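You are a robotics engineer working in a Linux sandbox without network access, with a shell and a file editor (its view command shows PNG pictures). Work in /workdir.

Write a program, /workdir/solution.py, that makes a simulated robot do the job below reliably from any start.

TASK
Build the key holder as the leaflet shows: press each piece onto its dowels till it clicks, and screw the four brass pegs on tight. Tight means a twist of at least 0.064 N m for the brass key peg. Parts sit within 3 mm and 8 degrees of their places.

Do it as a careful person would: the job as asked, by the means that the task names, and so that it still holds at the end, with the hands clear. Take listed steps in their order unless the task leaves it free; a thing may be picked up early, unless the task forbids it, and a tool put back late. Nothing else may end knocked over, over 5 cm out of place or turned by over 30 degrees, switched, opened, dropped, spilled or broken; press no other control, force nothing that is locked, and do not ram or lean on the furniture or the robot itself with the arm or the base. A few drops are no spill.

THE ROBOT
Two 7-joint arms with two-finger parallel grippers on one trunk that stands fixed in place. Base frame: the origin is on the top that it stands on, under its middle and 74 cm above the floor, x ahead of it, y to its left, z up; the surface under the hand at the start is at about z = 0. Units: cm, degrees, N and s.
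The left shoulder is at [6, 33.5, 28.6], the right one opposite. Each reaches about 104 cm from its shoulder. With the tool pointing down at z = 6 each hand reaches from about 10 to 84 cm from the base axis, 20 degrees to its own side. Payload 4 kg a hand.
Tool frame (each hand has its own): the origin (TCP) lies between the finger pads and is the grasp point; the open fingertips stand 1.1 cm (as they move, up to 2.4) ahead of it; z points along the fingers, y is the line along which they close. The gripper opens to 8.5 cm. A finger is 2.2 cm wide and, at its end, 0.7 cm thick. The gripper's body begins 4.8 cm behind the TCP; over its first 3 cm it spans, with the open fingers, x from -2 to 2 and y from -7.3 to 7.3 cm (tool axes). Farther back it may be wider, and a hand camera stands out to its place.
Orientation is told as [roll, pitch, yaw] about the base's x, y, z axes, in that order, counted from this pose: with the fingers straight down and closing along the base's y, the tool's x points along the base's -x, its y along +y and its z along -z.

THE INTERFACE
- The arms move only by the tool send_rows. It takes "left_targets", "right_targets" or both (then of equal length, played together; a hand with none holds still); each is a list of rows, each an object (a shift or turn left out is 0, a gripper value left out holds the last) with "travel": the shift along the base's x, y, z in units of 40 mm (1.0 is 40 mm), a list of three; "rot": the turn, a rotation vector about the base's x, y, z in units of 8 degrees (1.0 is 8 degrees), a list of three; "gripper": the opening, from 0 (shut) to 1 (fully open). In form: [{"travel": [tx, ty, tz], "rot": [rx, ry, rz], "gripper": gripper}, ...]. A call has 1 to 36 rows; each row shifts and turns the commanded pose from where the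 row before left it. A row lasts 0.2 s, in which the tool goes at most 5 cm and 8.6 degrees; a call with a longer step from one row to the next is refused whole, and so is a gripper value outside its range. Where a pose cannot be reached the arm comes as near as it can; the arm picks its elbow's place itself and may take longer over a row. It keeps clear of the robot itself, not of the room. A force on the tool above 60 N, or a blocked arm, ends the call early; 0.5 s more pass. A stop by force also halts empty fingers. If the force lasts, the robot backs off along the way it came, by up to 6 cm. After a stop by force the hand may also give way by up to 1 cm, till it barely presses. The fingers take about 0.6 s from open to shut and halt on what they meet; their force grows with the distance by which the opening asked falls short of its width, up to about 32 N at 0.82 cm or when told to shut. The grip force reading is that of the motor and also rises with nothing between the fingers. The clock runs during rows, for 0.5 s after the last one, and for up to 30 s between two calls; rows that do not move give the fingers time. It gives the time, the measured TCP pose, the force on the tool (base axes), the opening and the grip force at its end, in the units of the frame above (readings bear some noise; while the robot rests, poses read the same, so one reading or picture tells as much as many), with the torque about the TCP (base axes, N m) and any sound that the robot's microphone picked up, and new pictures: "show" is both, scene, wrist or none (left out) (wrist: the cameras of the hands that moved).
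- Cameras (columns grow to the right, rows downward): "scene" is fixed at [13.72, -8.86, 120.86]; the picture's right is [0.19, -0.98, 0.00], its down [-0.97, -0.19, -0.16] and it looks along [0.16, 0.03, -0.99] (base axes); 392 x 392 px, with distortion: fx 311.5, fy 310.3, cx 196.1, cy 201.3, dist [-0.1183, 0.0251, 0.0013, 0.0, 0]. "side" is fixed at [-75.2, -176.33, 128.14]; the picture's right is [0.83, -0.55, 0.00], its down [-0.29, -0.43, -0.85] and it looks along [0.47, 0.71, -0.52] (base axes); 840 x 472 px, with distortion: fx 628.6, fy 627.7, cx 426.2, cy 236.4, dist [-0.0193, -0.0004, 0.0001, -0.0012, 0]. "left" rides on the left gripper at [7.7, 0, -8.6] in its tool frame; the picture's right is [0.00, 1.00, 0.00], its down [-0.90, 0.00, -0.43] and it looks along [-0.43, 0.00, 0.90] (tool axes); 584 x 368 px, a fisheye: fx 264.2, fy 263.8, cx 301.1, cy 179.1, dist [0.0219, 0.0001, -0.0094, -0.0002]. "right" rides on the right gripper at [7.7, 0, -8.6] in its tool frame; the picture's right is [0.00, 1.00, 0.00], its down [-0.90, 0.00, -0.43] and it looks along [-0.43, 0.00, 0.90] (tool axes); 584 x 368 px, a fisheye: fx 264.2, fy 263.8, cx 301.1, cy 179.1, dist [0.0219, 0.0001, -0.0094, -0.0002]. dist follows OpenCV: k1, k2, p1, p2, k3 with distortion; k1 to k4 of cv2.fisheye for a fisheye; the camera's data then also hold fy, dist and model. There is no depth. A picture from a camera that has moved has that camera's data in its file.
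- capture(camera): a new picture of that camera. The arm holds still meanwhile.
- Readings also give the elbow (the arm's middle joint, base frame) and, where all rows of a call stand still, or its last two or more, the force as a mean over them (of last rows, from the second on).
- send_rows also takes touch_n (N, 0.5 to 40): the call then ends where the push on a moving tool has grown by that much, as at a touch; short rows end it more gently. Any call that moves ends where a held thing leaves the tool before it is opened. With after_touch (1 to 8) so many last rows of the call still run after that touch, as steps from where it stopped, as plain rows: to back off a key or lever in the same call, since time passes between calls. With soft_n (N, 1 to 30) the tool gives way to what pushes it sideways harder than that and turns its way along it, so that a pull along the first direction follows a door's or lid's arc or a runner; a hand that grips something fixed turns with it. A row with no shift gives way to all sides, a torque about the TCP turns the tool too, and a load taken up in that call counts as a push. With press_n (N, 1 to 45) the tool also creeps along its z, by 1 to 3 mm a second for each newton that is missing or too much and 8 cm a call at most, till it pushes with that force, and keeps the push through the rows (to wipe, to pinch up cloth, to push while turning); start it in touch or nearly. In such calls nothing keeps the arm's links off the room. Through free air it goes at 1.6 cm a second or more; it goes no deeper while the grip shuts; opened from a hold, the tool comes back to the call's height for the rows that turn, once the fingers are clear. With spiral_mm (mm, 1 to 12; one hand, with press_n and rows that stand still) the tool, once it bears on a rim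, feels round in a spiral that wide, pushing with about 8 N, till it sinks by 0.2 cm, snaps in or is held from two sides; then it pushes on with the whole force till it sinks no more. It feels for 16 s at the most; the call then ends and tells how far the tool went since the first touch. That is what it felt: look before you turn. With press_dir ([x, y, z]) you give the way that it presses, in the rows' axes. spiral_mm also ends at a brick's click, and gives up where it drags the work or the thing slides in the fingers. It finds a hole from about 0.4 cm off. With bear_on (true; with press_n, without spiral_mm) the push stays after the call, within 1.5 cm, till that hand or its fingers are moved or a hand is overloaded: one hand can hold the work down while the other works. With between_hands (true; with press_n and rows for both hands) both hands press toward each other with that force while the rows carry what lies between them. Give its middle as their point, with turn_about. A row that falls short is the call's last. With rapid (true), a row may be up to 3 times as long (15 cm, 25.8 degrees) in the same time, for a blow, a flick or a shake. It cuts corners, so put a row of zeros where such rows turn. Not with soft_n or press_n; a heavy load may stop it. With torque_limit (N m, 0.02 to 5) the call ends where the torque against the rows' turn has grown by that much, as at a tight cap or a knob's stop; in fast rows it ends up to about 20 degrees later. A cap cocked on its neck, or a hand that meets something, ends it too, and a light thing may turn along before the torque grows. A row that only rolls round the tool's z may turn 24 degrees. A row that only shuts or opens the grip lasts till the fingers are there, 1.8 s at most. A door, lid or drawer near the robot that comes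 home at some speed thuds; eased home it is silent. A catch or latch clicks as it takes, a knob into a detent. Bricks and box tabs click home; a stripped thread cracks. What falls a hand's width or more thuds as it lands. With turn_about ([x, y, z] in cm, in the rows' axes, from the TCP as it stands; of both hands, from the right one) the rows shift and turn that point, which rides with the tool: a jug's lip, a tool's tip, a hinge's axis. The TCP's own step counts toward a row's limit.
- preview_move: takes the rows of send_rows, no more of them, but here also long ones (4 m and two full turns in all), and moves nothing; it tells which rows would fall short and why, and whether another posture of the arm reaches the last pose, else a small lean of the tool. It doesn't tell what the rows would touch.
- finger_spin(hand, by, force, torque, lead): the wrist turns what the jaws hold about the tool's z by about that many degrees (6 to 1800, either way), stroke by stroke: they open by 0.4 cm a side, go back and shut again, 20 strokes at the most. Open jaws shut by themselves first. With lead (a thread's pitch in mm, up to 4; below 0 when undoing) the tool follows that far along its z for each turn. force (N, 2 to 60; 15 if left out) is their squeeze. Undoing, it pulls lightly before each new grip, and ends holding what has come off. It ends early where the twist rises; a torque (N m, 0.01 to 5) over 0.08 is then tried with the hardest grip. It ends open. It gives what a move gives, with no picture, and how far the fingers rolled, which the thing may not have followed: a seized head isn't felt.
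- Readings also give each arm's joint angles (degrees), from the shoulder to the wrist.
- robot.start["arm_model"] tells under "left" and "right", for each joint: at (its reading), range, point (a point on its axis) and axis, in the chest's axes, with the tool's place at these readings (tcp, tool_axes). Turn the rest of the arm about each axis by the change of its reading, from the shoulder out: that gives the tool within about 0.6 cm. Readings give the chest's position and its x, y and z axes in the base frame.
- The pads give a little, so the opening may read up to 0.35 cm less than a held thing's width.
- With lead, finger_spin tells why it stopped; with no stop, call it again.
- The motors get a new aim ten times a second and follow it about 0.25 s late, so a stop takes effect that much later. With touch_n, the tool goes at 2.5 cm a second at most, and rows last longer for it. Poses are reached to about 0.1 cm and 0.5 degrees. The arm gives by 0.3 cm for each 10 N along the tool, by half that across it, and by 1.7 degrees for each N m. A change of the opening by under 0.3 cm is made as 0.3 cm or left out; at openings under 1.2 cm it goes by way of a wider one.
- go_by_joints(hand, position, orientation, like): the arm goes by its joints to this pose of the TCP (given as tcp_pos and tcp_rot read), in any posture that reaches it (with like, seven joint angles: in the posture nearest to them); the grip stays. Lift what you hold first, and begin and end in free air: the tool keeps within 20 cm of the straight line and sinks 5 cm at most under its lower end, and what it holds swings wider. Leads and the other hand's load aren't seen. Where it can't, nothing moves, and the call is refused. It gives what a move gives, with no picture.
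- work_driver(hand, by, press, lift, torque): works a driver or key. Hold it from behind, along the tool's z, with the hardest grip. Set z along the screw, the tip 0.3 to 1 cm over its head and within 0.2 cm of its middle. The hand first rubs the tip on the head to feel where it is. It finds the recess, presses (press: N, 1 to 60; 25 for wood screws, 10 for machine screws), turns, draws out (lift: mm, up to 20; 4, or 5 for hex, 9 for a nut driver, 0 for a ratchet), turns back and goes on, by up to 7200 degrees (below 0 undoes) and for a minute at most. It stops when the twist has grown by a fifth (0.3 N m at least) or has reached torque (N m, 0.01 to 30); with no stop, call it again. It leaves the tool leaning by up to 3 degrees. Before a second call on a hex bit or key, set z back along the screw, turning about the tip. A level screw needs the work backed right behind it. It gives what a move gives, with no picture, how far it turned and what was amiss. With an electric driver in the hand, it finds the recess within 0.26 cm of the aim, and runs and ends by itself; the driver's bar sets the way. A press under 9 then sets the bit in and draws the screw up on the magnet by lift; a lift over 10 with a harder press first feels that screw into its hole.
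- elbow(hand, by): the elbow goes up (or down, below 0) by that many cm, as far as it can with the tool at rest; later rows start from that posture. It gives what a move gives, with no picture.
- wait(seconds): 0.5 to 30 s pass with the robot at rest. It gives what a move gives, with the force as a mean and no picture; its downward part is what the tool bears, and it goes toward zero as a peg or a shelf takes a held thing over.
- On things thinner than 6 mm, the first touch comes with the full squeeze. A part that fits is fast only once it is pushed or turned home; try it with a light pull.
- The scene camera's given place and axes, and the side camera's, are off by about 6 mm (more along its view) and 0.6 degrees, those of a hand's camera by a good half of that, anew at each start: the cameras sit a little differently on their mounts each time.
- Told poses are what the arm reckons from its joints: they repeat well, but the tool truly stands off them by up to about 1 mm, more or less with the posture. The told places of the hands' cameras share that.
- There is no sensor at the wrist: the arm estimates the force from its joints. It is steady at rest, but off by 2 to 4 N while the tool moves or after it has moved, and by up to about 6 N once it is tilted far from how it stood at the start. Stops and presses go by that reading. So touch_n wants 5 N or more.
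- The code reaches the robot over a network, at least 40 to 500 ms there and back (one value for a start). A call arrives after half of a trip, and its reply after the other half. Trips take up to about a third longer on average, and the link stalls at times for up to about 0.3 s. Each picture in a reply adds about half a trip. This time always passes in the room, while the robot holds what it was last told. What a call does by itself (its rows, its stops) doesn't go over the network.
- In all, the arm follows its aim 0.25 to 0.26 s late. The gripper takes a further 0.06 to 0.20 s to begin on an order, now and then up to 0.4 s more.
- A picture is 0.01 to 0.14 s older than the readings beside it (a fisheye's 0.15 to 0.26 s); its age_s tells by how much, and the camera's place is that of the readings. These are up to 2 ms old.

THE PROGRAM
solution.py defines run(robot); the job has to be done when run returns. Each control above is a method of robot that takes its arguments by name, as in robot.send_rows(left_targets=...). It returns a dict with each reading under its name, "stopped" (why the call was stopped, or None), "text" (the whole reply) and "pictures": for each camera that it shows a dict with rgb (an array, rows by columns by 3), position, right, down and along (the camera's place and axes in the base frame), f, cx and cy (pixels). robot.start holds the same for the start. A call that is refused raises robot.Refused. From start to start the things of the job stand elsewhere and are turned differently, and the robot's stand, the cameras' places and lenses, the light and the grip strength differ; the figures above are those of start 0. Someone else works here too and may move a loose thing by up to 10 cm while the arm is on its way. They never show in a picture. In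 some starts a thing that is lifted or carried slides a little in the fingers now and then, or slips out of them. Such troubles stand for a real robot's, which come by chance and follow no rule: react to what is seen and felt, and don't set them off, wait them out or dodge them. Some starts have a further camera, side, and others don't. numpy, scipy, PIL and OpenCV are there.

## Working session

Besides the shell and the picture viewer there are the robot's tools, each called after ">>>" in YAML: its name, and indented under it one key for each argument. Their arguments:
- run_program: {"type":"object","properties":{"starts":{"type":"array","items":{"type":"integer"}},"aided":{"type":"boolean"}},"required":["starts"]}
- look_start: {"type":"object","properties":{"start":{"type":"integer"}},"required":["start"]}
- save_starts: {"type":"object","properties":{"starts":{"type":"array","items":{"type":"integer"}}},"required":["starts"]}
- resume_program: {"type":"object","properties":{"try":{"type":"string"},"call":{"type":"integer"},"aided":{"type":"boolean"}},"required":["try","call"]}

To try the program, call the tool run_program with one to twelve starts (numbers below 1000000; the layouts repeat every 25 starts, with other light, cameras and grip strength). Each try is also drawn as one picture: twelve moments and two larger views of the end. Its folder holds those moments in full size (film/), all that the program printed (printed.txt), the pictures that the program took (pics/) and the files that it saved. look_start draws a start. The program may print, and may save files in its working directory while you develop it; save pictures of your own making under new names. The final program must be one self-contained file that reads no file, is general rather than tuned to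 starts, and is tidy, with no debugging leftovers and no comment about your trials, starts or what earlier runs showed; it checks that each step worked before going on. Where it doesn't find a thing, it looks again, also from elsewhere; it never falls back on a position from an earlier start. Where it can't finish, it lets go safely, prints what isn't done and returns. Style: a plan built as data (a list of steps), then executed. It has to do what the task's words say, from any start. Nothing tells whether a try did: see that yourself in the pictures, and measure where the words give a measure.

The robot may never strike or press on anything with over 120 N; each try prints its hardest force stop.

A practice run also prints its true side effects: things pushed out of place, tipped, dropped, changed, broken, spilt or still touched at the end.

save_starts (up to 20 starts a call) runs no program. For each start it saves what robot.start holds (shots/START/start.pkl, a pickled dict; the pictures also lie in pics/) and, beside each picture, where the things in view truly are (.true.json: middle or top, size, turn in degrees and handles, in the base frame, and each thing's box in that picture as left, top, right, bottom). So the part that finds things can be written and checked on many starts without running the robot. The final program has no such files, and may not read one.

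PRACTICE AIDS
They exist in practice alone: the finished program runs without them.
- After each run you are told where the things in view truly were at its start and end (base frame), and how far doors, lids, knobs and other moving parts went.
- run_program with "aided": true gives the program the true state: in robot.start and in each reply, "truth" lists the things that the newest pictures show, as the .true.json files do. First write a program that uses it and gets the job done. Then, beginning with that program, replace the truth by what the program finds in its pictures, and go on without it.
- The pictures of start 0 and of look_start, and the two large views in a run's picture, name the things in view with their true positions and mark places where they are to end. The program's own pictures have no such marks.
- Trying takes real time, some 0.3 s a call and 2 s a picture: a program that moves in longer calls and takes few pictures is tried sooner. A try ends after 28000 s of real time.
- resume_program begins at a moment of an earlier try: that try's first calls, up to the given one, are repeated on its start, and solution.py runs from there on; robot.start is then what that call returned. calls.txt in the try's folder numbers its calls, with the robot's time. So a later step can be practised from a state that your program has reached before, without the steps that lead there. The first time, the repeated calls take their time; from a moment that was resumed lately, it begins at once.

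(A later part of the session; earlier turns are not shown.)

```bash
cd /workdir && cat src/d_hand.py src/h_take.py
```

```text
# ---------------------------------------------------------------------------------------------
# The arms
# ---------------------------------------------------------------------------------------------

CRUISE = 6.3                        # a height that clears the parts and the finished board


class Setback(Exception):
    """Something did not go as meant; the step can be tried anew."""


class Impasse(Exception):
    """The job cannot be finished."""


class NoWay(Setback):
    """There is no free way to a pose; the hand has not moved."""


def line(start, goal, step=3.0, swing=8.0):
    """The poses on the straight way from start to goal."""
    change = difference(goal, start)
    count = max(1, math.ceil(np.linalg.norm(change[:3]) / step), math.ceil(np.linalg.norm(change[3:]) / swing))
    return [nudged(start, change * (k + 1) / count) for k in range(count)]


def rows_through(start, poses):
    steps = [difference(pose, before) for before, pose in zip([start, *poses], poses)]
    return [{"travel": (step[:3] / 4).tolist(), "rot": (step[3:] / 8).tolist()} for step in steps]


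class Link:
    """The robot and its latest readings."""

    def __init__(self, robot):
        self.robot = robot
        self.reading = robot.start
        self.clicks = 0             # the clicks heard, less the pops of pieces that came loose again
        self.popped = False

    def call(self, control, **arguments):
        try:
            reply = getattr(self.robot, control)(**arguments)
        except self.robot.Refused as refusal:
            raise Setback(f"{control} was refused: {refusal}") from refusal
        if "left_tcp_pos" in reply:
            self.reading = reply
        heard = str(reply.get("heard"))
        self.clicks += ("snap" in heard or "click" in heard) - ("pop" in heard)
        self.popped |= "pop" in heard
        return reply


class Hand:
    """One arm. It moves in polar coordinates round its shoulder, in which no joint winds up."""
    UPPER_ARM, FOREARM, WRIST = 42.1, 31.4, 31.0
    SWIVELS = circle(1, corners=72)[:37]
    OPEN = 8.5

    def __init__(self, link, name):
        self.link, self.name = link, name
        self.side = 1 if name == "left" else -1
        x, y, _ = link.reading["arm_model"][name]["point"][0]
        self.shoulder = np.array(link.reading["chest position"]) + (x, y, 0)
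        self.mount = np.eye(4)      # the correction of the camera's told pose
        self.board = None           # the board's pose as this arm reckons it
        self.holding = None
        self.held = None            # the held part's pose in the tool frame

    def read(self, what):
        return self.link.reading[f"{self.name}_{what}"]

    @property
    def pose(self):
        pose = shift(*self.read("tcp_pos"))
        pose[:3, :3] = Rotation.from_euler("xyz", self.read("tcp_rot"), degrees=True).as_matrix()
        return pose @ DOWN

    @property
    def width(self):
        return self.read("width")

    def polar(self, pose):
        """Bearing, radius, height, the tool's twist from the bearing, and its lean."""
        offset = pose[:3, 3] - self.shoulder
        bearing = heading(offset)
        local = turn(z=-bearing) @ pose
        lean = unit(np.array([local[1, 2], -local[0, 2], 0])) * angle_between(-UP, local[:3, 2])
        twist = self.side * heading(-(turn(*-lean) @ local)[:3, 0]) % 360
        return np.array([bearing, math.hypot(*offset[:2]), pose[2, 3], twist, lean[0], lean[1]])

    def from_polar(self, bearing, radius, z, twist, lean_x=0.0, lean_y=0.0):
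        return (shift(*self.shoulder[:2], z) @ turn(z=bearing) @ shift(radius)
                @ turn(lean_x, lean_y) @ turn(z=self.side * twist) @ DOWN)

    def present_polar(self):
        place = self.polar(self.pose)
        expected = 180 - self.read("joint angles")[6]
        place[3] = expected + wrap(place[3] - expected)
        return place

    def arc(self, start, goal):
        """The places on the way between two places in polar coordinates."""
        probes = [self.from_polar(*place) for place in np.linspace(start, goal, 7)]
        steps = np.array([difference(b, a) for a, b in zip(probes, probes[1:])])
        longest = max(np.linalg.norm(steps[:, :3], axis=1).max() / 4.0, np.linalg.norm(steps[:, 3:], axis=1).max() / 8.0)
        return np.linspace(start, goal, math.ceil(6 * longest) + 1)

    def ways(self, ends, free):
        """Ways between two places in polar coordinates on which all places are free, the shortest first."""
        stops = np.r_[ends, ends + (0, 0, 8, 0, 0, 0),
                      grid(self.side * np.arange(-80, 81, 20), (33, 45, 57), (9, 21), np.unique([*ends[:, 3], 180]), [0], [0])]
        bearing, radius, z, twist, *lean = np.moveaxis(stops[:, None] - stops, 2, 0)
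        travel = np.linalg.norm([np.radians(bearing) * (stops[:, None, 1] + stops[:, 1]) / 2, radius, z], axis=0)
        lengths = 12 + travel + np.linalg.norm([bearing + self.side * twist, *lean], axis=0) / 3

        @lru_cache(maxsize=None)
        def passable(a, b):
            return all(map(free, self.arc(stops[a], stops[b])[::-1 if b == 1 else 1]))

        for _ in range(300):
            onward, legs = dijkstra(lengths.T, indices=1, return_predecessors=True)[1], []
            if onward[0] < 0:
                return
            while not legs or legs[-1][1] != 1:
                last = legs[-1][1] if legs else 0
                legs.append((last, onward[last]))
            blocked = next((leg for leg in legs if not passable(*leg)), None)
            if blocked is None:
                yield np.concatenate([self.arc(stops[a], stops[b]) for a, b in legs])
            lengths[blocked or legs[-1]] = math.inf
            if blocked and not free(stops[blocked[1]]):
                lengths[:, blocked[1]] = math.inf

    def posture(self, pose, leeway=0):
        """About where the elbow will be and how far the arm will be rolled, or None if the pose is out of reach.

        The arm is taken to keep its joints' angles small. Poses at which the shoulder or the wrist
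        would come near to flipping count as out of reach; leeway lets them come nearer.
        """
        reach = apply(pose, (0, 0, -self.WRIST)) - self.shoulder
        span = np.linalg.norm(reach)
        if not 25.3 < span < 72.4:
            return None
        ahead = (span ** 2 + self.UPPER_ARM ** 2 - self.FOREARM ** 2) / (2 * span)
        rise = 90 - angle_between(reach, UP)
        elbows = apply(turn(z=heading(reach)) @ turn(y=-rise), np.c_[np.full(len(self.SWIVELS), ahead),
                                                                    math.sqrt(self.UPPER_ARM ** 2 - ahead ** 2) * self.SWIVELS])
        limbs = unit(np.array(np.broadcast_arrays(UP, elbows, reach - elbows, pose[:3, 2])))
        hinges = np.array(np.broadcast_arrays((0, 1, 0), *unit(np.cross(limbs[:-1], limbs[1:])), -pose[:3, 1]))
        bends, rolls = (np.degrees(np.arccos(np.clip((axes[:-1] * axes[1:]).sum(axis=2), -1, 1))) for axes in (limbs, hinges))
        best = ((bends ** 2).sum(axis=0) + (rolls ** 2).sum(axis=0)).argmin()
        if bends[0].min() < 10 - leeway / 2 or (rolls[1:, best] > (100 + leeway, 100 + leeway, 168 + leeway / 2)).any():
            return None
        if not min(22, 5 + angle_between(pose[:3, 2], -UP)) - leeway / 2 < bends[2, best] < 110:
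            return None
        return self.shoulder + elbows[best], rolls[1:, best]

    def spine(self, pose):
        """Points along the arm when the tool is in this pose."""
        wrist, posture = apply(pose, (0, 0, -self.WRIST)), self.posture(pose, 10)
        joints = [self.shoulder, posture[0] if posture else wrist, wrist, pose[:3, 3]]
        return np.concatenate([np.linspace(a, b, 5)[1:] for a, b in zip(joints, joints[1:])])

    def can_follow(self, poses):
        poses = poses[(len(poses) - 1) % 3::3][:36]
        reply = self.link.call("preview_move", **{f"{self.name}_targets": rows_through(self.pose, poses)})
        return "every row is in reach" in reply["text"]

    def play(self, rows, **options):
        """Plays rows until they end or are stopped, and gives the last reply."""
        for first in range(0, len(rows), 36):
            reply = self.link.call("send_rows", **{f"{self.name}_targets": rows[first:first + 36]}, **options)
            if self.holding:
                self.holding.pose = self.pose @ self.held
                if self.width < 0.5 or "left the tool" in (reply["stopped"] or ""):
                    self.link.call("wait", seconds=1.5)
                    raise Setback(f"the {self.holding.kind.name} slipped out of the fingers")
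            if reply["stopped"]:
                break
        return reply

    def follow(self, poses, opening=None, rest=0, **options):
        rows = rows_through(self.pose, poses) + [{}] * rest
        if opening is not None:
            rows[0] = {**rows[0], "gripper": min(1.0, opening / self.OPEN)}
        return self.play(rows, **options)

    def move(self, goal, step=3.0, swing=8.0, **options):
        return self.follow(line(self.pose, goal, step, swing), **options)

    def settle(self, goal, gap=0.04, angle=0.25):
        """Goes to a pose close by and takes out what the joints' friction leaves."""
        for _ in range(4):
            miss = difference(goal, self.pose)
            if np.linalg.norm(miss[:3]) < gap and np.linalg.norm(miss[3:]) < angle:
                break
            self.move(goal, 1.0, 4.0, rest=1)

    def grip(self, opening):
        self.play([{"gripper": min(1.0, opening / self.OPEN)}, {}])

    def release(self, margin):
        self.holding = None
        self.grip(self.width + margin)

    def shape(self, width):
        """Points on the hand and on what it holds, in the tool frame."""
        load = [apply(self.held, self.holding.kind.solid.edges[:, :3])] if self.holding else []
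        return np.concatenate([hand_shape(width), *load])

    def over(self, pose):
        """The pose straight above this one in which the hand and its load are at cruising height, at any opening.

        A load that is held far from its middle sags.
        """
        sag = 0.04 * max(0, self.held[0, 3] ** 2 - 20) if self.holding else 0
        return shift(z=max(0, CRUISE + sag - apply(pose, self.shape(1))[:, 2].min())) @ pose

    def unfold(self):
        """Swings the shoulder or the wrist over if it is turned round and bent backward; the tool ends where it is."""
        angles = np.array(self.read("joint angles"))
        for bend in (1, 5):
            if angles[bend] < 0 and abs(angles[bend - 1]) > 90:
                angles[bend - 1:bend + 2] = wrap(angles[bend - 1:bend + 2] * (1, -1, 1) + (180, 0, 180))
                self.link.call("go_by_joints", hand=self.name, position=self.read("tcp_pos"), orientation=self.read("tcp_rot"),
                               like=angles.tolist())

    def rise(self):
        goal = self.over(self.pose)
        if goal[2, 3] > self.pose[2, 3] + 0.3:
            self.move(goal, 2.0, rest=1)

    def body(self):
        """The corners of the arm's foot, upper arm and forearm, and of the pieces of its wrist and gripper."""
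        pose, elbow = self.pose, np.array(self.read("elbow"))
        return [drum(4.9, 0, self.shoulder[2], *self.shoulder[:2]), limb(6.5, self.shoulder, elbow),
                limb(6.0, elbow, apply(pose, (0, 0, -self.WRIST))),
                *(apply(pose, piece) for piece in WRIST_PIECES + gripper_pieces(self.width))]


# ---------------------------------------------------------------------------------------------
# Taking a part, setting it down and handing it over
# ---------------------------------------------------------------------------------------------

def mesh_angle(view, pose):
    """By how much the sieve's wires are turned from the pose's axes."""
    points = grid(*[np.linspace(-1.3, 1.3, 45)] * 2)
    lightness = sample(view.tints[..., 0], view.project(apply(pose, raised(points, SIEVE.height / 2)))[None])[0]
    window = np.maximum(0, 1 - (points ** 2).sum(axis=1) / 1.3 ** 2)
    ripple = window * (lightness - np.average(lightness, weights=window))
    waves = circle(2 * math.pi / MESH_PITCH, corners=360)[:180]
    power = np.abs(np.exp(1j * waves @ points.T) @ ripple) ** 2
    return wrap((power[:90] + power[90:]).argmax(), 90)


def upside_down(view, part):
    """Whether the picture shows holes in the face taken for the part's top, or none in its underside."""
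    kind, facing = part.kind, unit(apply(inverse(part.pose), view.eye))[2]

    def lightness(points, percent):
        pixels = view.project(apply(part.pose, raised(points, math.copysign(kind.height / 2, facing))))
        return np.percentile(sample(view.tints[..., 0], pixels), percent) if view.shows(pixels).all() else math.nan

    holes, percent = (kind.holes + [(y, x) for x, y in kind.holes], 0) if kind is WINDOW else (kind.holes, 15)
    darker = np.array([lightness(circle(0.12, *hole, 8), 50) - lightness(circle(0.55, *hole, 16), percent) for hole in holes])
    return abs(facing) > 0.4 and np.isfinite(darker).any() and (darker < -0.2).any() == (facing > 0)


def examine(bench, view, part):
    """What a close picture shows of a part: at its place as it should rest, or else any way up, or else round about."""
    kind, mask = part.kind, bench.bare_top(view)
    seen = fit_part(view, kind, part.place, 1.5, mask)
    if bench.over_board(seen.pose):
        seen.score = 0.0
    if part.fallen or seen.score < SURE + 0.15:
        odd = fit_fallen(view, kind, part.pose, 2.5, mask, bench.ground())
        seen = surest([seen, replace(odd, score=odd.score - (0.08 if part.fallen else 0.18)), *detect(view, kind, mask)])
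    if part.fallen and part.score > seen.score:
        still = rate(view, kind, refine(view, [(kind.solid, np.eye(4))], part.pose, (0.1, 0.1, 0.05, 1, 1, 1)), mask, True)
        if still.score > max(0.3, seen.score - 0.1):
            seen = replace(still, score=(still.score + part.score) / 2)
    seen.fallen |= part.fallen
    if seen.fallen and kind is not PEG:
        if seen.pose[:3, 2] @ part.pose[:3, 2] < 0:
            seen.pose = seen.pose @ turn(y=180)
        if upside_down(view, seen):
            seen.pose = seen.pose @ turn(y=180)
    if seen.fallen and seen.upright and not seen.askew:
        seen = fit_part(view, kind, seen.place, 0.6, mask)
    if kind is SIEVE and not seen.fallen:
        seen.pose = spun(seen.pose, mesh_angle(view, seen.pose))
    return seen


def sight(bench, hand, part):
    """Takes a close look at a loose part, and gives it as it is now, or None if it has gone."""
    view = bench.look(hand)
    bench.lose(part)
    bench.blank(view, part.kind)
    seen = examine(bench, view, part)
    if seen.score < SURE - 0.05 or distance(seen.pose, part.pose) > 3:
        print(f"The {part.kind.name} is not where it was.")
        bench.doubted.append(part)
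    if seen.score < SURE - 0.05:
        return None
    bench.parts.append(seen)
    return seen


def approach(bench, step):
    """Brings a hand over a part for this step; gives the part, and a move that close looks bear out."""
    seen, agreed = None, 0
    for _ in range(8):
        if missing(step.kind, bench.parts):
            search(bench, step.kind)
        parts = sorted(bench.loose(step.kind), key=lambda part: (
            part is not bench.parts[-1], not part.upright, distance(part.pose, bench.board @ step.seat)))
        since = len(bench.shunned)
        for part, move in ((part, move) for part in parts for move in Planner(bench, part, step).moves()):
            lookout = move.hand.over(part.pose @ move.grip)
            if part is seen and alike(lookout, move.hand.pose):
                return part, move
            if not bench.mishaps(move.hand, lookout, since):
                with suppress(NoWay):
                    bench.go(move.hand, lookout, move.opening)
                    break
                bench.shunned.append((move.hand, lookout))
        else:
            bench.lose(parts[0])
            bench.doubted.append(parts[0])
            raise Setback(f"no hand can get at the {step.kind.name}")
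        if part is seen and agreed >= 2:
            return part, move
        earlier, seen = seen, sight(bench, move.hand, part)
        if seen is None:
            bench.shunned.append((move.hand, part.pose @ move.grip))
        agreed = agreed + 1 if part is earlier and seen and cdist(seen.corners, part.corners).min(axis=1).max() < 0.4 else 0
    raise Setback(f"the {step.kind.name} is not to be made out")


def close_on(hand, part, grip, width):
    """Shuts the fingers, which centre the part between them and square it."""
    pose = part.pose
    hand.grip(0)
    if hand.width < 0.5 or abs(hand.width - width + 0.05) > (1.0 if part.fallen else 0.35):
        hand.release(max(1.0, width + 1 - hand.width))
        part.fallen = True
        raise Setback(f"the fingers did not get the {part.kind.name} as meant")
    hand.holding = part
    hand.held = nudged(inverse(grip), difference(inverse(hand.pose) @ pose, inverse(grip)) * (1, 0, 1, 0, 1, 0))


def take(part, move):
    hand, pose = move.hand, part.pose @ move.grip
    hand.move(hand.over(pose), opening=move.opening, rest=3)
    if hand.move(pose, 1.0, touch_n=8)["stopped"]:
        raise Setback(f"the fingers met something by the {part.kind.name}")
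    hand.settle(pose, 0.08, 0.6)
    close_on(hand, part, move.grip, move.width)


def drag(bench, part, move):
    """Presses the shut fingers on a part and pulls it over the table."""
    hand, pose = move.hand, part.pose @ move.grip
    bench.shunned.append((hand, pose))
    hand.move(hand.over(pose), opening=0, rest=3)
    if hand.move(shift(z=0.8) @ pose, 1.0, touch_n=8)["stopped"] or not hand.move(shift(z=-0.6) @ pose, 0.15, touch_n=5)["stopped"]:
        raise Setback(f"the fingers did not come down on the {part.kind.name}")
    hand.move(move.target @ inverse(part.pose) @ hand.pose, 0.5, press_n=7, press_dir=[0, 0, -1])
    part.pose = move.target
    hand.rise()


def set_down(bench, hand, target):
    part, pose = hand.holding, target @ inverse(hand.held)
    bench.go(hand, hand.over(pose))
    early = hand.move(shift(z=0.9) @ pose, 1.0, touch_n=8)["stopped"]
    if early and not part.fallen:
        part.fallen = True
        raise Setback(f"something is in the way of the {part.kind.name}")
    if early or not hand.move(shift(z=-0.8) @ pose, 0.15, touch_n=5)["stopped"]:
        part.fallen = True
    hand.release(1.6)
    part.pose = target
    hand.rise()


def put_away(bench, hand, step):
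    """Sets the held part down on the side that is farthest from the hand: on a free spot, or else straight below."""
    part, grip = hand.holding, inverse(hand.held)
    rest = Part(part.kind, DOWN @ hand.held).settled
    rest.pose[2, 3] += max(0, 0.25 - apply(rest.pose @ grip, hand_shape(hand.width))[:, 2].min())
    for move in sorted(islice(Planner(bench, part, step).settings(Move(hand, grip, hand.width, 0, 0), rest), 16), key=lambda move: move.cost):
        with suppress(NoWay):
            bench.shunned.append((hand, move.target @ grip))
            return set_down(bench, hand, move.target)
    part.fallen = True
    hand.move(shift(z=-apply(hand.pose, hand.shape(hand.width))[:, 2].min()) @ hand.pose, 0.4, touch_n=6)
    hand.release(SLACK)
    hand.rise()


def hand_over(bench, part, step, giver):
    """The other hand takes a long part a quarter turn farther round, and sets it down."""
    taker = bench.other(giver)
    for _ in range(2):
        grip, width = taking_over(part.kind, inverse(giver.held))
        for pose in islice(Planner(bench, part, step).showings(giver, inverse(giver.held)), 6):
            with suppress(NoWay):
                bench.go(giver, pose @ inverse(giver.held))
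                bench.travel(taker, part.pose @ grip @ shift(z=-5), width + 3)
                break
        else:
            raise Setback("the hands cannot meet")
        view = bench.look(taker)
        fit = refit(view, part, giver.pose[:3, :3])
        if fit.support > 0.4:
            part.pose = fit.pose
        if not upside_down(view, part):
            break
        giver.held = giver.held @ turn(y=180)
    else:
        raise Setback(f"the {part.kind.name} shows holes on both sides")
    pose = part.pose @ grip
    taker.move(pose @ shift(z=-4))
    if taker.move(pose, 1.0, touch_n=8)["stopped"]:
        taker.move(pose @ shift(z=-5))
        raise Setback(f"the fingers met the {part.kind.name} too early")
    taker.settle(pose, 0.08, 0.6)
    close_on(taker, part, grip, width)
    giver.release(2.0)
    giver.move(giver.pose @ shift(z=-5), 1.5)
    part.pose = taker.pose @ taker.held
    put_away(bench, taker, step)
```

```bash
cd /workdir && cat src/b_kit.py src/f_bench.py
```

```text
# ---------------------------------------------------------------------------------------------
# The kit, as the leaflet shows it. Board frame: x to the right, y toward the roof.
# ---------------------------------------------------------------------------------------------

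@dataclass(eq=False)
class Kind:
    name: str
    solid: Solid
    tint: tuple                     # its mean colour, as in View.tints
    period: float                   # it looks the same after a turn of so many degrees
    holes: list
    holds: list                     # where it is gripped: x, y, and the turn of the fingers' line from y
    lying: np.ndarray = None        # its pose on the table when it lies on its side
    bare: tuple = None              # the colour of its sides and underside, where that differs

    @property
    def height(self):
        return self.solid.size[2]

    @property
    def round(self):
        return self.holds is ALL_ROUND

    @cached_property
    def surface(self):
        return filled(self.solid.corners, 0.6)

    @property
    def rests(self):
        """The poses in which it is laid out on the table, each with its period."""
        standing = (shift(z=self.height / 2), self.period)
        return [standing] if self.lying is None else [standing, (self.lying, self.period or 360)]


def pair(x, y):
    return [(-x, -y), (x, y)]


def bar(name, length, height, tint, hole, offsets):
    holds = [(x, 0, 0) for x in sorted({0, *offsets, *(-x for x in offsets)})]
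    return Kind(name, slab(rectangle(length, 1.4), height), tint, 180, pair(hole, 0), holds, shift(z=0.7) @ turn(x=90))


ALL_ROUND = [(0, 0, angle) for angle in range(0, 180, 15)]
PANES = [rectangle(1.35, 1.35, *middle) for middle in rectangle(1.72, 1.72)]
MESH_PITCH = 0.55
OVEN = [rectangle(2.65, 1.75, 0, -0.65), rectangle(5.7, 0.5, 0, 1.5)]

WINDOW = Kind("window", slab(rectangle(4.2, 4.2), 1.6, PANES), (-0.3, -0.2, 0.23), 90, pair(1.1, 0), [(0, 0, 0), (0, 0, 90)],
              bare=(-0.5, -0.5, 0.4))
DOOR = Kind("door", slab(rectangle(4.2, 8.4), 1.6), (-0.65, -0.36, -0.24), 180, pair(0, 2.6), [(0, 0, 90)])
SIEVE = Kind("sieve", slab(circle(1.9, corners=36), 1.6), (0.1, 0.09, 0.07), 90, [(0, 0)], ALL_ROUND, bare=(-0.1, 0.18, 0.22))
PESTLE = Kind("pestle", slab(mirrored((0.5, -2.9), (0.8, -2.5), (0.8, -1.2), (0.5, -0.5), (0.5, 0.5), (0.8, 1.2), (0.8, 2.5), (0.5, 2.9)), 1.8),
              (-0.85, 0.19, 0.09), 180, pair(0, 1.8), [(0, 0, 90)])
POT = Kind("pot", slab(mirrored((1.1, -1.3), (1.8, -0.6), (1.9, 0.2), (1.4, 1.3)), 2.0),
           (-1.1, 0.07, 0.03), 360, pair(0.8, 0), [(0, 0, 0)])
MORTAR = Kind("mortar", slab(mirrored((1.7, -2.2), (1.7, -1.5), (1.0, -0.7), (1.83, 0.6), (1.9, 2.2)), 2.2),
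              (-0.35, 0.03, 0.0), 360, pair(0, 1.5), [(0, 1.2, 90)])
STOVE = Kind("stove", slab(rectangle(6.0, 3.8), 2.2, OVEN), (-0.75, 0.7, 0.09), 360, pair(1.8, 0), [(0, 0, 90)])
JAR = Kind("water jar", slab(mirrored((0.85, -1.9), (1.5, -0.8), (1.5, 0.4), (0.7, 1.2), (0.9, 1.9)), 2.0),
           (-0.42, 0.54, 0.27), 360, pair(0, 0.7), [(0, -0.2, 90)])
CHEESE = Kind("cheese", slab(circle(1.3), 1.8), (-0.2, 0.15, 0.69), 0, [(0, 0)], ALL_ROUND)
ROOF = bar("roof", 26.6, 4.0, (-1.05, 0.09, 0.06), 10, [4.3])
LEDGE = bar("ledge", 24.0, 3.2, (-0.68, 0.37, 0.23), 9, [3.15, 4.1])
SHELF = bar("shelf", 8.8, 2.6, (-0.57, 0.35, 0.22), 2.8, [2.2])
BARS = (ROOF, LEDGE, SHELF)
LONG = (ROOF, LEDGE)
PEG = Kind("brass peg", Solid(circle(1), [(0.88, -1.7), (0.88, -0.63), (0.55, -0.5), (0.55, 0.31), (1, 0.6), (1, 1.45), (0.78, 1.7)]),
           (-0.5, 0.25, 0.61), 0, [(0, 0)], ALL_ROUND, shift(z=0.95) @ turn(y=-88))


@dataclass(eq=False)
class Step:
    page: int
    kind: Kind
    place: tuple                    # x, y and turn on the board

    @property
    def seat(self):
        x, y, angle = self.place
        return shift(x, y, BOARD_TOP + self.kind.height / 2) @ turn(z=angle)

    @property
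    def pins(self):
        pin = STUD if self.kind is PEG else DOWEL
        return [(pin, self.seat @ shift(x, y, -self.kind.height / 2)) for x, y in self.kind.holes]


PLAN = [
    Step(2, WINDOW, (8.4, 13.6, 0)),
    Step(2, DOOR, (8.4, 5.0, 0)),
    Step(2, PEG, (-9, -4.2, 0)),
    Step(2, PEG, (-3, -4.2, 0)),
    Step(2, PEG, (3, -4.2, 0)),
    Step(2, PEG, (9, -4.2, 0)),
    Step(3, SIEVE, (1.4, 13.8, 0)),
    Step(3, PESTLE, (0.2, 8.2, 0)),
    Step(3, POT, (-7.8, 6.0, 0)),
    Step(3, MORTAR, (0.2, 3.0, 0)),
    Step(3, STOVE, (-7.8, 2.7, 0)),
    Step(4, ROOF, (0, 16.8, 13.5)),
    Step(4, LEDGE, (0, 0, 0)),
    Step(4, SHELF, (-7.2, 9.2, 0)),
    Step(4, JAR, (-4.8, 11.9, 0)),
    Step(4, CHEESE, (-9.8, 11.3, 0)),
]


# ---------------------------------------------------------------------------------------------
# The bench: what stands on it, and the ways of the hands between these things
# ---------------------------------------------------------------------------------------------

MAST = [drum(4.9, 0, 7), box((-8.5, 6.8), (-2.6, 2.6), (7, 11.5)), drum(2.6, 7, 45, -2)]


class Bench:
    def __init__(self, robot):
        self.link = Link(robot)
        self.hands = [Hand(self.link, "left"), Hand(self.link, "right")]
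        self.casts = {}             # each camera's colour cast
        self.board = None
        self.table = None           # its lower and upper corner in the board's frame
        self.furniture = {("mast", index): Hull(corners) for index, corners in enumerate(MAST)}
        self.walls = []
        self.parts = []
        self.lost = {}              # for each kind, the part that went missing last
        self.doubted = []           # sightings that a closer look did not bear out
        self.shunned = []           # the hands and poses of moves that went wrong
        self.fittings = {}          # for each step, the last move that was to fit its part
        self.shaken = False         # whether such a move was broken off

    def other(self, hand):
        return self.hands[hand is self.hands[0]]

    def look(self, hand=None):
        """A new picture of this hand's camera, or of the scene, without what the robot hides in it."""
        camera = hand.name if hand else "scene"
        view = View(self.link.call("capture", camera=camera)["pictures"][camera], hand.mount if hand else np.eye(4))
        for each in self.hands:
            for corners in each.body()[:2 if each is hand else None]:
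                view.free &= ~view.hidden_by(corners, 0.3 if hand else 1.5)
        for corners in gripper_pieces(hand.width) if hand else ():
            view.free &= ~view.hidden_by(apply(hand.pose, corners), 0.07)
        if camera not in self.casts:
            self.casts[camera] = view.colour_cast()
        view.cast = self.casts[camera]
        return view

    def bare_top(self, view, reach=52):
        """The mask of the table top within reach of the camera, without the furniture and the fitted parts."""
        points = view.on_level(view.pixels, 0)
        flat = apply(inverse(self.board), points)[..., :2]
        within = ((flat > self.table[0] + 1) & (flat < self.table[1] - 1)).all(axis=2)
        mask = view.free & within & (np.linalg.norm(points - view.eye, axis=2) < reach)
        for body in [*self.furniture.values(), *(part for part in self.parts if part.step)]:
            mask &= ~view.hidden_by(body.corners, 0.2)
        return mask

    def over_board(self, pose):
        return BOARD.contains(apply(inverse(self.board), pose[:3, 3] * (1, 1, 0) + UP))

    def lose(self, part):
        self.parts.remove(part)
        self.lost[part.kind] = part

    def blank(self, view, kind):
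        """Takes the known things that could pass for a part of this kind out of the picture."""
        bodies = [part.corners for part in self.parts
                  if math.dist(part.kind.tint[1:], kind.tint[1:]) < 0.15 or kind in FAINT or not (part.step or kind in LONG)]
        bodies += [hull.corners for (name, _), hull in self.furniture.items() if name in ("mast", "leaflet")]
        for corners in bodies + [apply(self.board, corners) for corners in BATTENS if kind in FAINT]:
            view.free &= ~view.hidden_by(corners, 0.25 * (kind in FAINT))

    def loose(self, kind):
        return [part for part in self.parts if part.kind is kind and not part.step]

    def mishaps(self, hand, pose, since=0):
        return sum(other is hand and alike(pose, shunned) for other, shunned in self.shunned[since:])

    def pending(self):
        return [step for step in PLAN if not any(part.step is step for part in self.parts)]

    def landmarks(self):
        """The board, the fitted parts and the bare pins, in the board's frame."""
        pins = [pin for step in self.pending() for pin in step.pins]
        return [(BOARD, np.eye(4)), *pins, *((part.kind.solid, part.step.seat) for part in self.parts if part.step)]

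    @cached_property
    def pins(self):
        return [Hull(apply(self.board @ pose, pin.corners)) for step in PLAN for pin, pose in step.pins]

    def ground(self):
        """What a fallen part may lie on."""
        return [*self.furniture.values(), *self.pins, *(Hull(part.corners) for part in self.parts)]

    def obstacles(self, hand, but=None, parked=False):
        """What this hand has to keep clear of; parked takes the other arm as out of the way."""
        other = self.other(hand)
        arm = other.body()
        bodies = [hand.body()[0], *([arm[0], limb(8.5, other.shoulder, other.shoulder + 15 * UP)] if parked else arm)]
        bodies += [part.corners for part in self.parts if part not in (but, hand.holding)]
        return [*self.furniture.values(), *self.walls, *map(Hull, bodies)]

    def strain(self, hand, pose):
        """How awkward a pose is for the arm, or infinite if it is out of reach."""
        posture = hand.posture(pose)
        bearing, _, _, twist, *lean = hand.polar(pose)
        if posture is None or abs(twist - 180) > 168 or abs(bearing) > 115:
            return math.inf
        elbow, rolls = posture
        wrist = apply(pose, (0, 0, -hand.WRIST))
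        span = math.dist(wrist, hand.shoulder)
        strain = ((rolls / (65, 80, 105)) ** 4).sum() + ((twist - 180) / 125) ** 4
        strain += np.linalg.norm(lean) / 15 + max(0, 28 - span, 1.5 * (span - 68))
        strain += max(0, -hand.side * bearing - 60) / 8 + max(0, 32 - math.dist(wrist, self.other(hand).shoulder)) / 3
        if self.table is not None:
            places = apply(inverse(self.board), [elbow, wrist, *apply(pose, [(6, 0, -10), (0, 0, -6)])])[:, :2]
            beyond = np.maximum(self.table[0] - places, places - self.table[1]).max(axis=1)
            strain += max(0, (beyond + (9, 5, 4, 6)).max()) / 2
        return strain

    def route(self, hand, goal, width):
        """A free way to the goal: up, round the shoulder by way of as few stops as need be, and down."""
        points, hulls = hand.shape(width), self.obstacles(hand)
        at_start, at_goal = (gaps(apply(pose, points), hulls) for pose in (hand.pose, goal))
        needed = np.minimum(1.0, np.minimum(at_start, np.maximum(at_goal, 0.2)) - 0.1)
        awkward = hand.posture(hand.pose, 10) is None

        def free(place):
            pose = hand.over(hand.from_polar(*place))
            in_reach = hand.posture(pose, 10) is not None or awkward and distance(pose, hand.pose) < 12
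            return in_reach and (gaps(apply(pose, points), hulls) >= needed).all()

        ends = np.array([hand.present_polar(), hand.polar(goal)])
        if (at_goal >= needed).all():
            for places in islice(hand.ways(ends, free), 3):
                poses = [hand.pose, *(hand.over(hand.from_polar(*place)) for place in places), goal]
                way = [pose for a, b in zip(poses, poses[1:]) for pose in line(a, b, 4.5, 8.4)]
                if hand.can_follow(way):
                    return way
        return None

    def make_way(self, hand, points):
        """Takes an arm away from these points, if it is near them."""
        def nearness(pose):
            return (np.maximum(0, 30 - cdist(hand.spine(pose), points).min(axis=1)) ** 2).mean()

        now = nearness(hand.pose)
        if now > 5:
            poses = [hand.from_polar(hand.side * bearing, radius, 15, twist)
                     for bearing, radius, twist in grid(range(-45, 76, 15), (30, 45, 60), (180, 260))]
            poses = [pose for pose in self.easiest(hand, poses) if nearness(pose) < now - 4]
            for pose in sorted(poses, key=lambda pose: nearness(pose) + 2 * self.strain(hand, pose) + distance(pose, hand.pose) / 15)[:4]:
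                with suppress(NoWay):
                    return self.travel(hand, pose)

    def go(self, hand, goal, opening=None):
        """Takes a hand to the goal, after the other one has made way."""
        if not self.other(hand).holding:
            places = np.linspace(hand.present_polar(), hand.polar(goal), 8)
            self.make_way(self.other(hand), np.concatenate([hand.spine(hand.from_polar(*place)) for place in places]))
        self.travel(hand, goal, opening)

    def travel(self, hand, goal, opening=None):
        way = self.route(hand, goal, hand.width if opening is None else opening)
        if way is None:
            raise NoWay(f"the {hand.name} hand finds no free way")
        stopped = hand.follow(way, opening, rest=2)["stopped"]
        if stopped or np.linalg.norm(difference(goal, hand.pose)[:3]) > 1:
            raise Setback(f"the {hand.name} hand did not get there: {stopped or 'it fell short'}")

    def easiest(self, hand, poses, room=1.5):
        """Those of the poses that the open hand can take, the easiest first."""
        hulls, points = self.obstacles(hand, parked=True), hand_shape(hand.OPEN)
        rated = sorted((self.strain(hand, pose), index) for index, pose in enumerate(poses))
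        return (poses[index] for strain, index in rated
                if strain < math.inf and clearance(apply(poses[index], points), hulls) >= room)

    def look_from(self, hand, poses):
        """A picture from the easiest of these poses that the hand can get to."""
        for pose in islice(self.easiest(hand, poses), 4):
            try:
                self.go(hand, pose, hand.OPEN)
                return self.look(hand)
            except Setback as setback:
                print(f"Looking from elsewhere: {setback}.")
        return None

    def above(self, hand, point, z, twists):
        bearing, radius = hand.polar(shift(*point) @ DOWN)[:2]
        return [hand.from_polar(bearing, np.clip(radius, 17 + 0.85 * z, 62), z, twist) for twist in twists]


def get_bearings(bench):
    """Finds the board, the table and the leaflet, and corrects the places of the hands' cameras."""
    views = []
    for hand in bench.hands:
        with suppress(Setback):
            hand.unfold()
    for bearing in (None, 0, 25):
        for hand in bench.hands if bearing is not None else ():
            start = hand.present_polar()
            near = (start[0], 35, 19, start[3], 0, 0)
            places = np.r_[hand.arc(start, near), hand.arc(near, (hand.side * bearing, *near[1:]))]
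            hand.follow([hand.from_polar(*place) for place in places], hand.OPEN, rest=2)
        views += [bench.look(), *map(bench.look, bench.hands)]
        bench.board, clarity = find_board(views)
        if clarity > 0.6:
            break
    if clarity < 0.3:
        raise Impasse("the board is not to be seen")
    note_surroundings(bench, views)
    for hand in bench.hands:
        views += calibrate(bench, hand)
    bench.board = nudged(bench.board, difference(bench.hands[0].board, bench.board) / 2)
    note_surroundings(bench, views)
    bench.furniture.update({("board", index): Hull(apply(bench.board, corners)) for index, corners in enumerate([BOARD.corners, *BATTENS])})


def note_surroundings(bench, views):
    """Takes note of the table top and the leaflet. There may be walls beside and behind the table."""
    (left, front), (right, back) = bench.table = find_table(views, bench.board)
    depth = (front - 80, back + 40)
    sides = [((left - 40, left - 4), depth), ((right + 4, right + 40), depth), ((left, right), (back + 4, back + 40))]
    bench.walls = [Hull(apply(bench.board, box(xs, ys, (0, 100)))) for xs, ys in sides]
    pose, clarity = find_leaflet(views, bench.board)
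    if clarity > 0.25:
        width, length = LEAFLET_SIZE
        top = apply(turn(x=LEAFLET_LEAN), (0, length + 1, 0))
        section = [(-1, 0), (top[1] - 1, top[2]), (top[1] + 1, top[2]), (LEAFLET_DEPTH, 0)]
        bench.furniture["leaflet", 0] = Hull(apply(pose, [(x, y, z) for x in (-width / 2 - 1, width / 2 + 1) for y, z in section]))


def fit_board(bench, view, z):
    """The board's pose in a picture whose camera may be off by this height."""
    rough = find_board([view], shift(z=z) @ bench.board)[0]
    outline = refine(view, [(BOARD, np.eye(4))], rough, (0.5, 0.5, 0.3, 0.3, 0.3, 1), windows=(5, 4, 3, 2, 1.5))
    return refine(view, bench.landmarks(), outline.pose, (0.3, 0.3, 0.3, 1, 1, 1))


def calibrate(bench, hand):
    """Finds how the hand's camera truly sits, and the board's exact pose, from three sides."""
    sights = []
    for twists, z in (((90, 70, 110), 15), ((180, 160, 200), 15), ((270, 290, 250), 15), ((135, 120), 20), ((225, 240), 20)):
        view = bench.look_from(hand, bench.above(hand, apply(bench.board, (0, 6, 0)), z, twists))
        if view:
            fit = max((fit_board(bench, view, z) for z in np.linspace(-1.8, 1.8, 5)), key=lambda fit: fit.support)
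            if fit.support > 0.6:
                sights.append((view, fit))
        if len(sights) == 3:
            break
    else:
        raise Impasse(f"the {hand.name} camera does not make out the board")

    def unpack(values):
        return nudged(np.eye(4), values[:6]), nudged(bench.board, np.r_[values[6:8], 0, 0, 0, values[8]])

    def misses(values):
        mount, board = unpack(values)
        return np.concatenate([values[:6] / 0.5, *(
            np.linalg.solve(np.linalg.cholesky(fit.spread + 0.03 ** 2 * np.eye(6)),
                            difference(view.told @ mount @ inverse(view.pose) @ fit.pose, board)) for view, fit in sights)])

    hand.mount, hand.board = unpack(least_squares(misses, np.zeros(9)).x)
    bench.board = hand.board
    for view, _ in sights:
        view.pose = view.told @ hand.mount
    return [view for view, _ in sights]


def sweep(bench, around=None):
    """Pictures of the table top, one after the other, till all of it has been seen."""
    cells = apply(bench.board, raised(grid(*(np.arange(low + 4, high - 3, 4.0) for low, high in zip(*bench.table))), 1.0))
    hulls = [*bench.furniture.values(), *(Hull(hand.body()[0]) for hand in bench.hands)]
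    cells = cells[[clearance(cell[None], hulls) > 0.5 for cell in cells]]
    worth = np.ones(len(cells)) if around is None else 1 / (0.05 + (np.linalg.norm(cells - around, axis=1) / 25) ** 2)
    stations = []
    for hand in bench.hands:
        poses = [hand.from_polar(hand.side * bearing, radius, min(24, radius - 14), twist)
                 for bearing, radius, twist in grid(range(-90, 91, 15), (30, 38, 48, 58), (90, 180, 270))]
        for pose in bench.easiest(hand, poses, 2.0):
            x, y, z = (apply(inverse(pose), cells) - CAMERA).T
            if bench.strain(hand, pose) < 2:
                stations.append((hand, pose, (x > -0.55 * z) & (x < 0.17 * z) & (np.abs(y) < 0.85 * z)))
    last = None
    while stations:
        gains = [worth[shown].sum() * (1.5 if hand is last else 1) for hand, _, shown in stations]
        last, pose, shown = stations.pop(int(np.argmax(gains)))
        if np.count_nonzero(worth[shown]) < 4:
            return
        view = bench.look_from(last, [pose])
        if view:
            worth[view.shows(view.project(cells), bench.bare_top(view, 47))] = 0
            yield view


def survey(bench):
    """Finds the parts, and takes note of whatever else stands on the table."""
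    views = [(view, bench.bare_top(view)) for view in sweep(bench)]
    kinds = list(dict.fromkeys(step.kind for step in PLAN if step.kind not in FAINT))
    bench.parts = choose([part for view, mask in views for kind in kinds for part in detect(view, kind, mask)])
    for view, _ in views:
        bench.blank(view, MORTAR)
    bench.parts = choose([part for view, mask in views for kind in FAINT for part in detect(view, kind, mask)], bench.parts)
    for view, mask in views:
        for part in bench.parts:
            mask &= ~view.hidden_by(part.corners, 0.7)
        for patch in patches(mask & (np.linalg.norm(view.tints[..., 1:], axis=2) > 0.5)):
            (x, y), sides, _ = cv2.minAreaRect(view.on_level(patch, 4)[:, :2].astype(np.float32))
            if min(sides) > 4.5:
                bench.furniture["clutter", (round(x / 8), round(y / 8))] = Hull(drum(5.5, 0, 10, x, y))


def finds(bench, kind):
    """Lists of what may be a missing part: first where it was lost, then all over the table, at last any way up."""
    lost, views = bench.lost.get(kind), []
    point = lost.pose[:3, 3] * (1, 1, 0) if lost else None
    hands = sorted(bench.hands, key=lambda hand: distance(hand.pose, lost.pose)) if lost else ()
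    close = (bench.look_from(hand, bench.above(hand, point, 16, range(60, 301, 30))) for hand in hands)
    for view in filter(None, chain(close, sweep(bench, point))):
        bench.blank(view, kind)
        mask = bench.bare_top(view)
        views.append((view, mask))
        found = detect(view, kind, mask)
        if lost and lost.fallen and len(views) < 5 and view.shows(view.project(point)):
            found.append(fit_fallen(view, kind, lost.pose, 9, mask, bench.ground()))
        yield found
    cells = apply(bench.board, raised(grid(*(np.arange(low + 8, high, 15.0) for low, high in zip(*bench.table))), 1.5))
    for cell in sorted(cells, key=lambda cell: math.dist(cell, bench.board[:3, 3] if point is None else point)):
        view, mask = min(views, key=lambda entry: math.dist(entry[0].eye, cell) + 100 * (not entry[0].shows(entry[0].project(cell))))
        if math.dist(view.eye, cell) < 50:
            yield [fit_fallen(view, kind, shift(*cell) @ turn(z=heading(lost.pose[:3, 0]) if lost else 0), 9, mask, bench.ground())]


def search(bench, kind):
    """Looks for a missing part till one is found."""
    known = len(bench.parts)
    for _ in range(2):
        for found in finds(bench, kind):
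            for part in found:
                part.score *= 0.8 ** sum(kind is other.kind and distance(part.pose, other.pose) < 2 for other in bench.doubted)
                part.fallen |= kind in bench.lost and bench.lost[kind].fallen
            bench.parts = choose([part for part in found if part.score > SURE], bench.parts)
            if len(bench.parts) > known:
                return
        bench.doubted.clear()
    raise Impasse(f"the {kind.name} is not to be seen")
```

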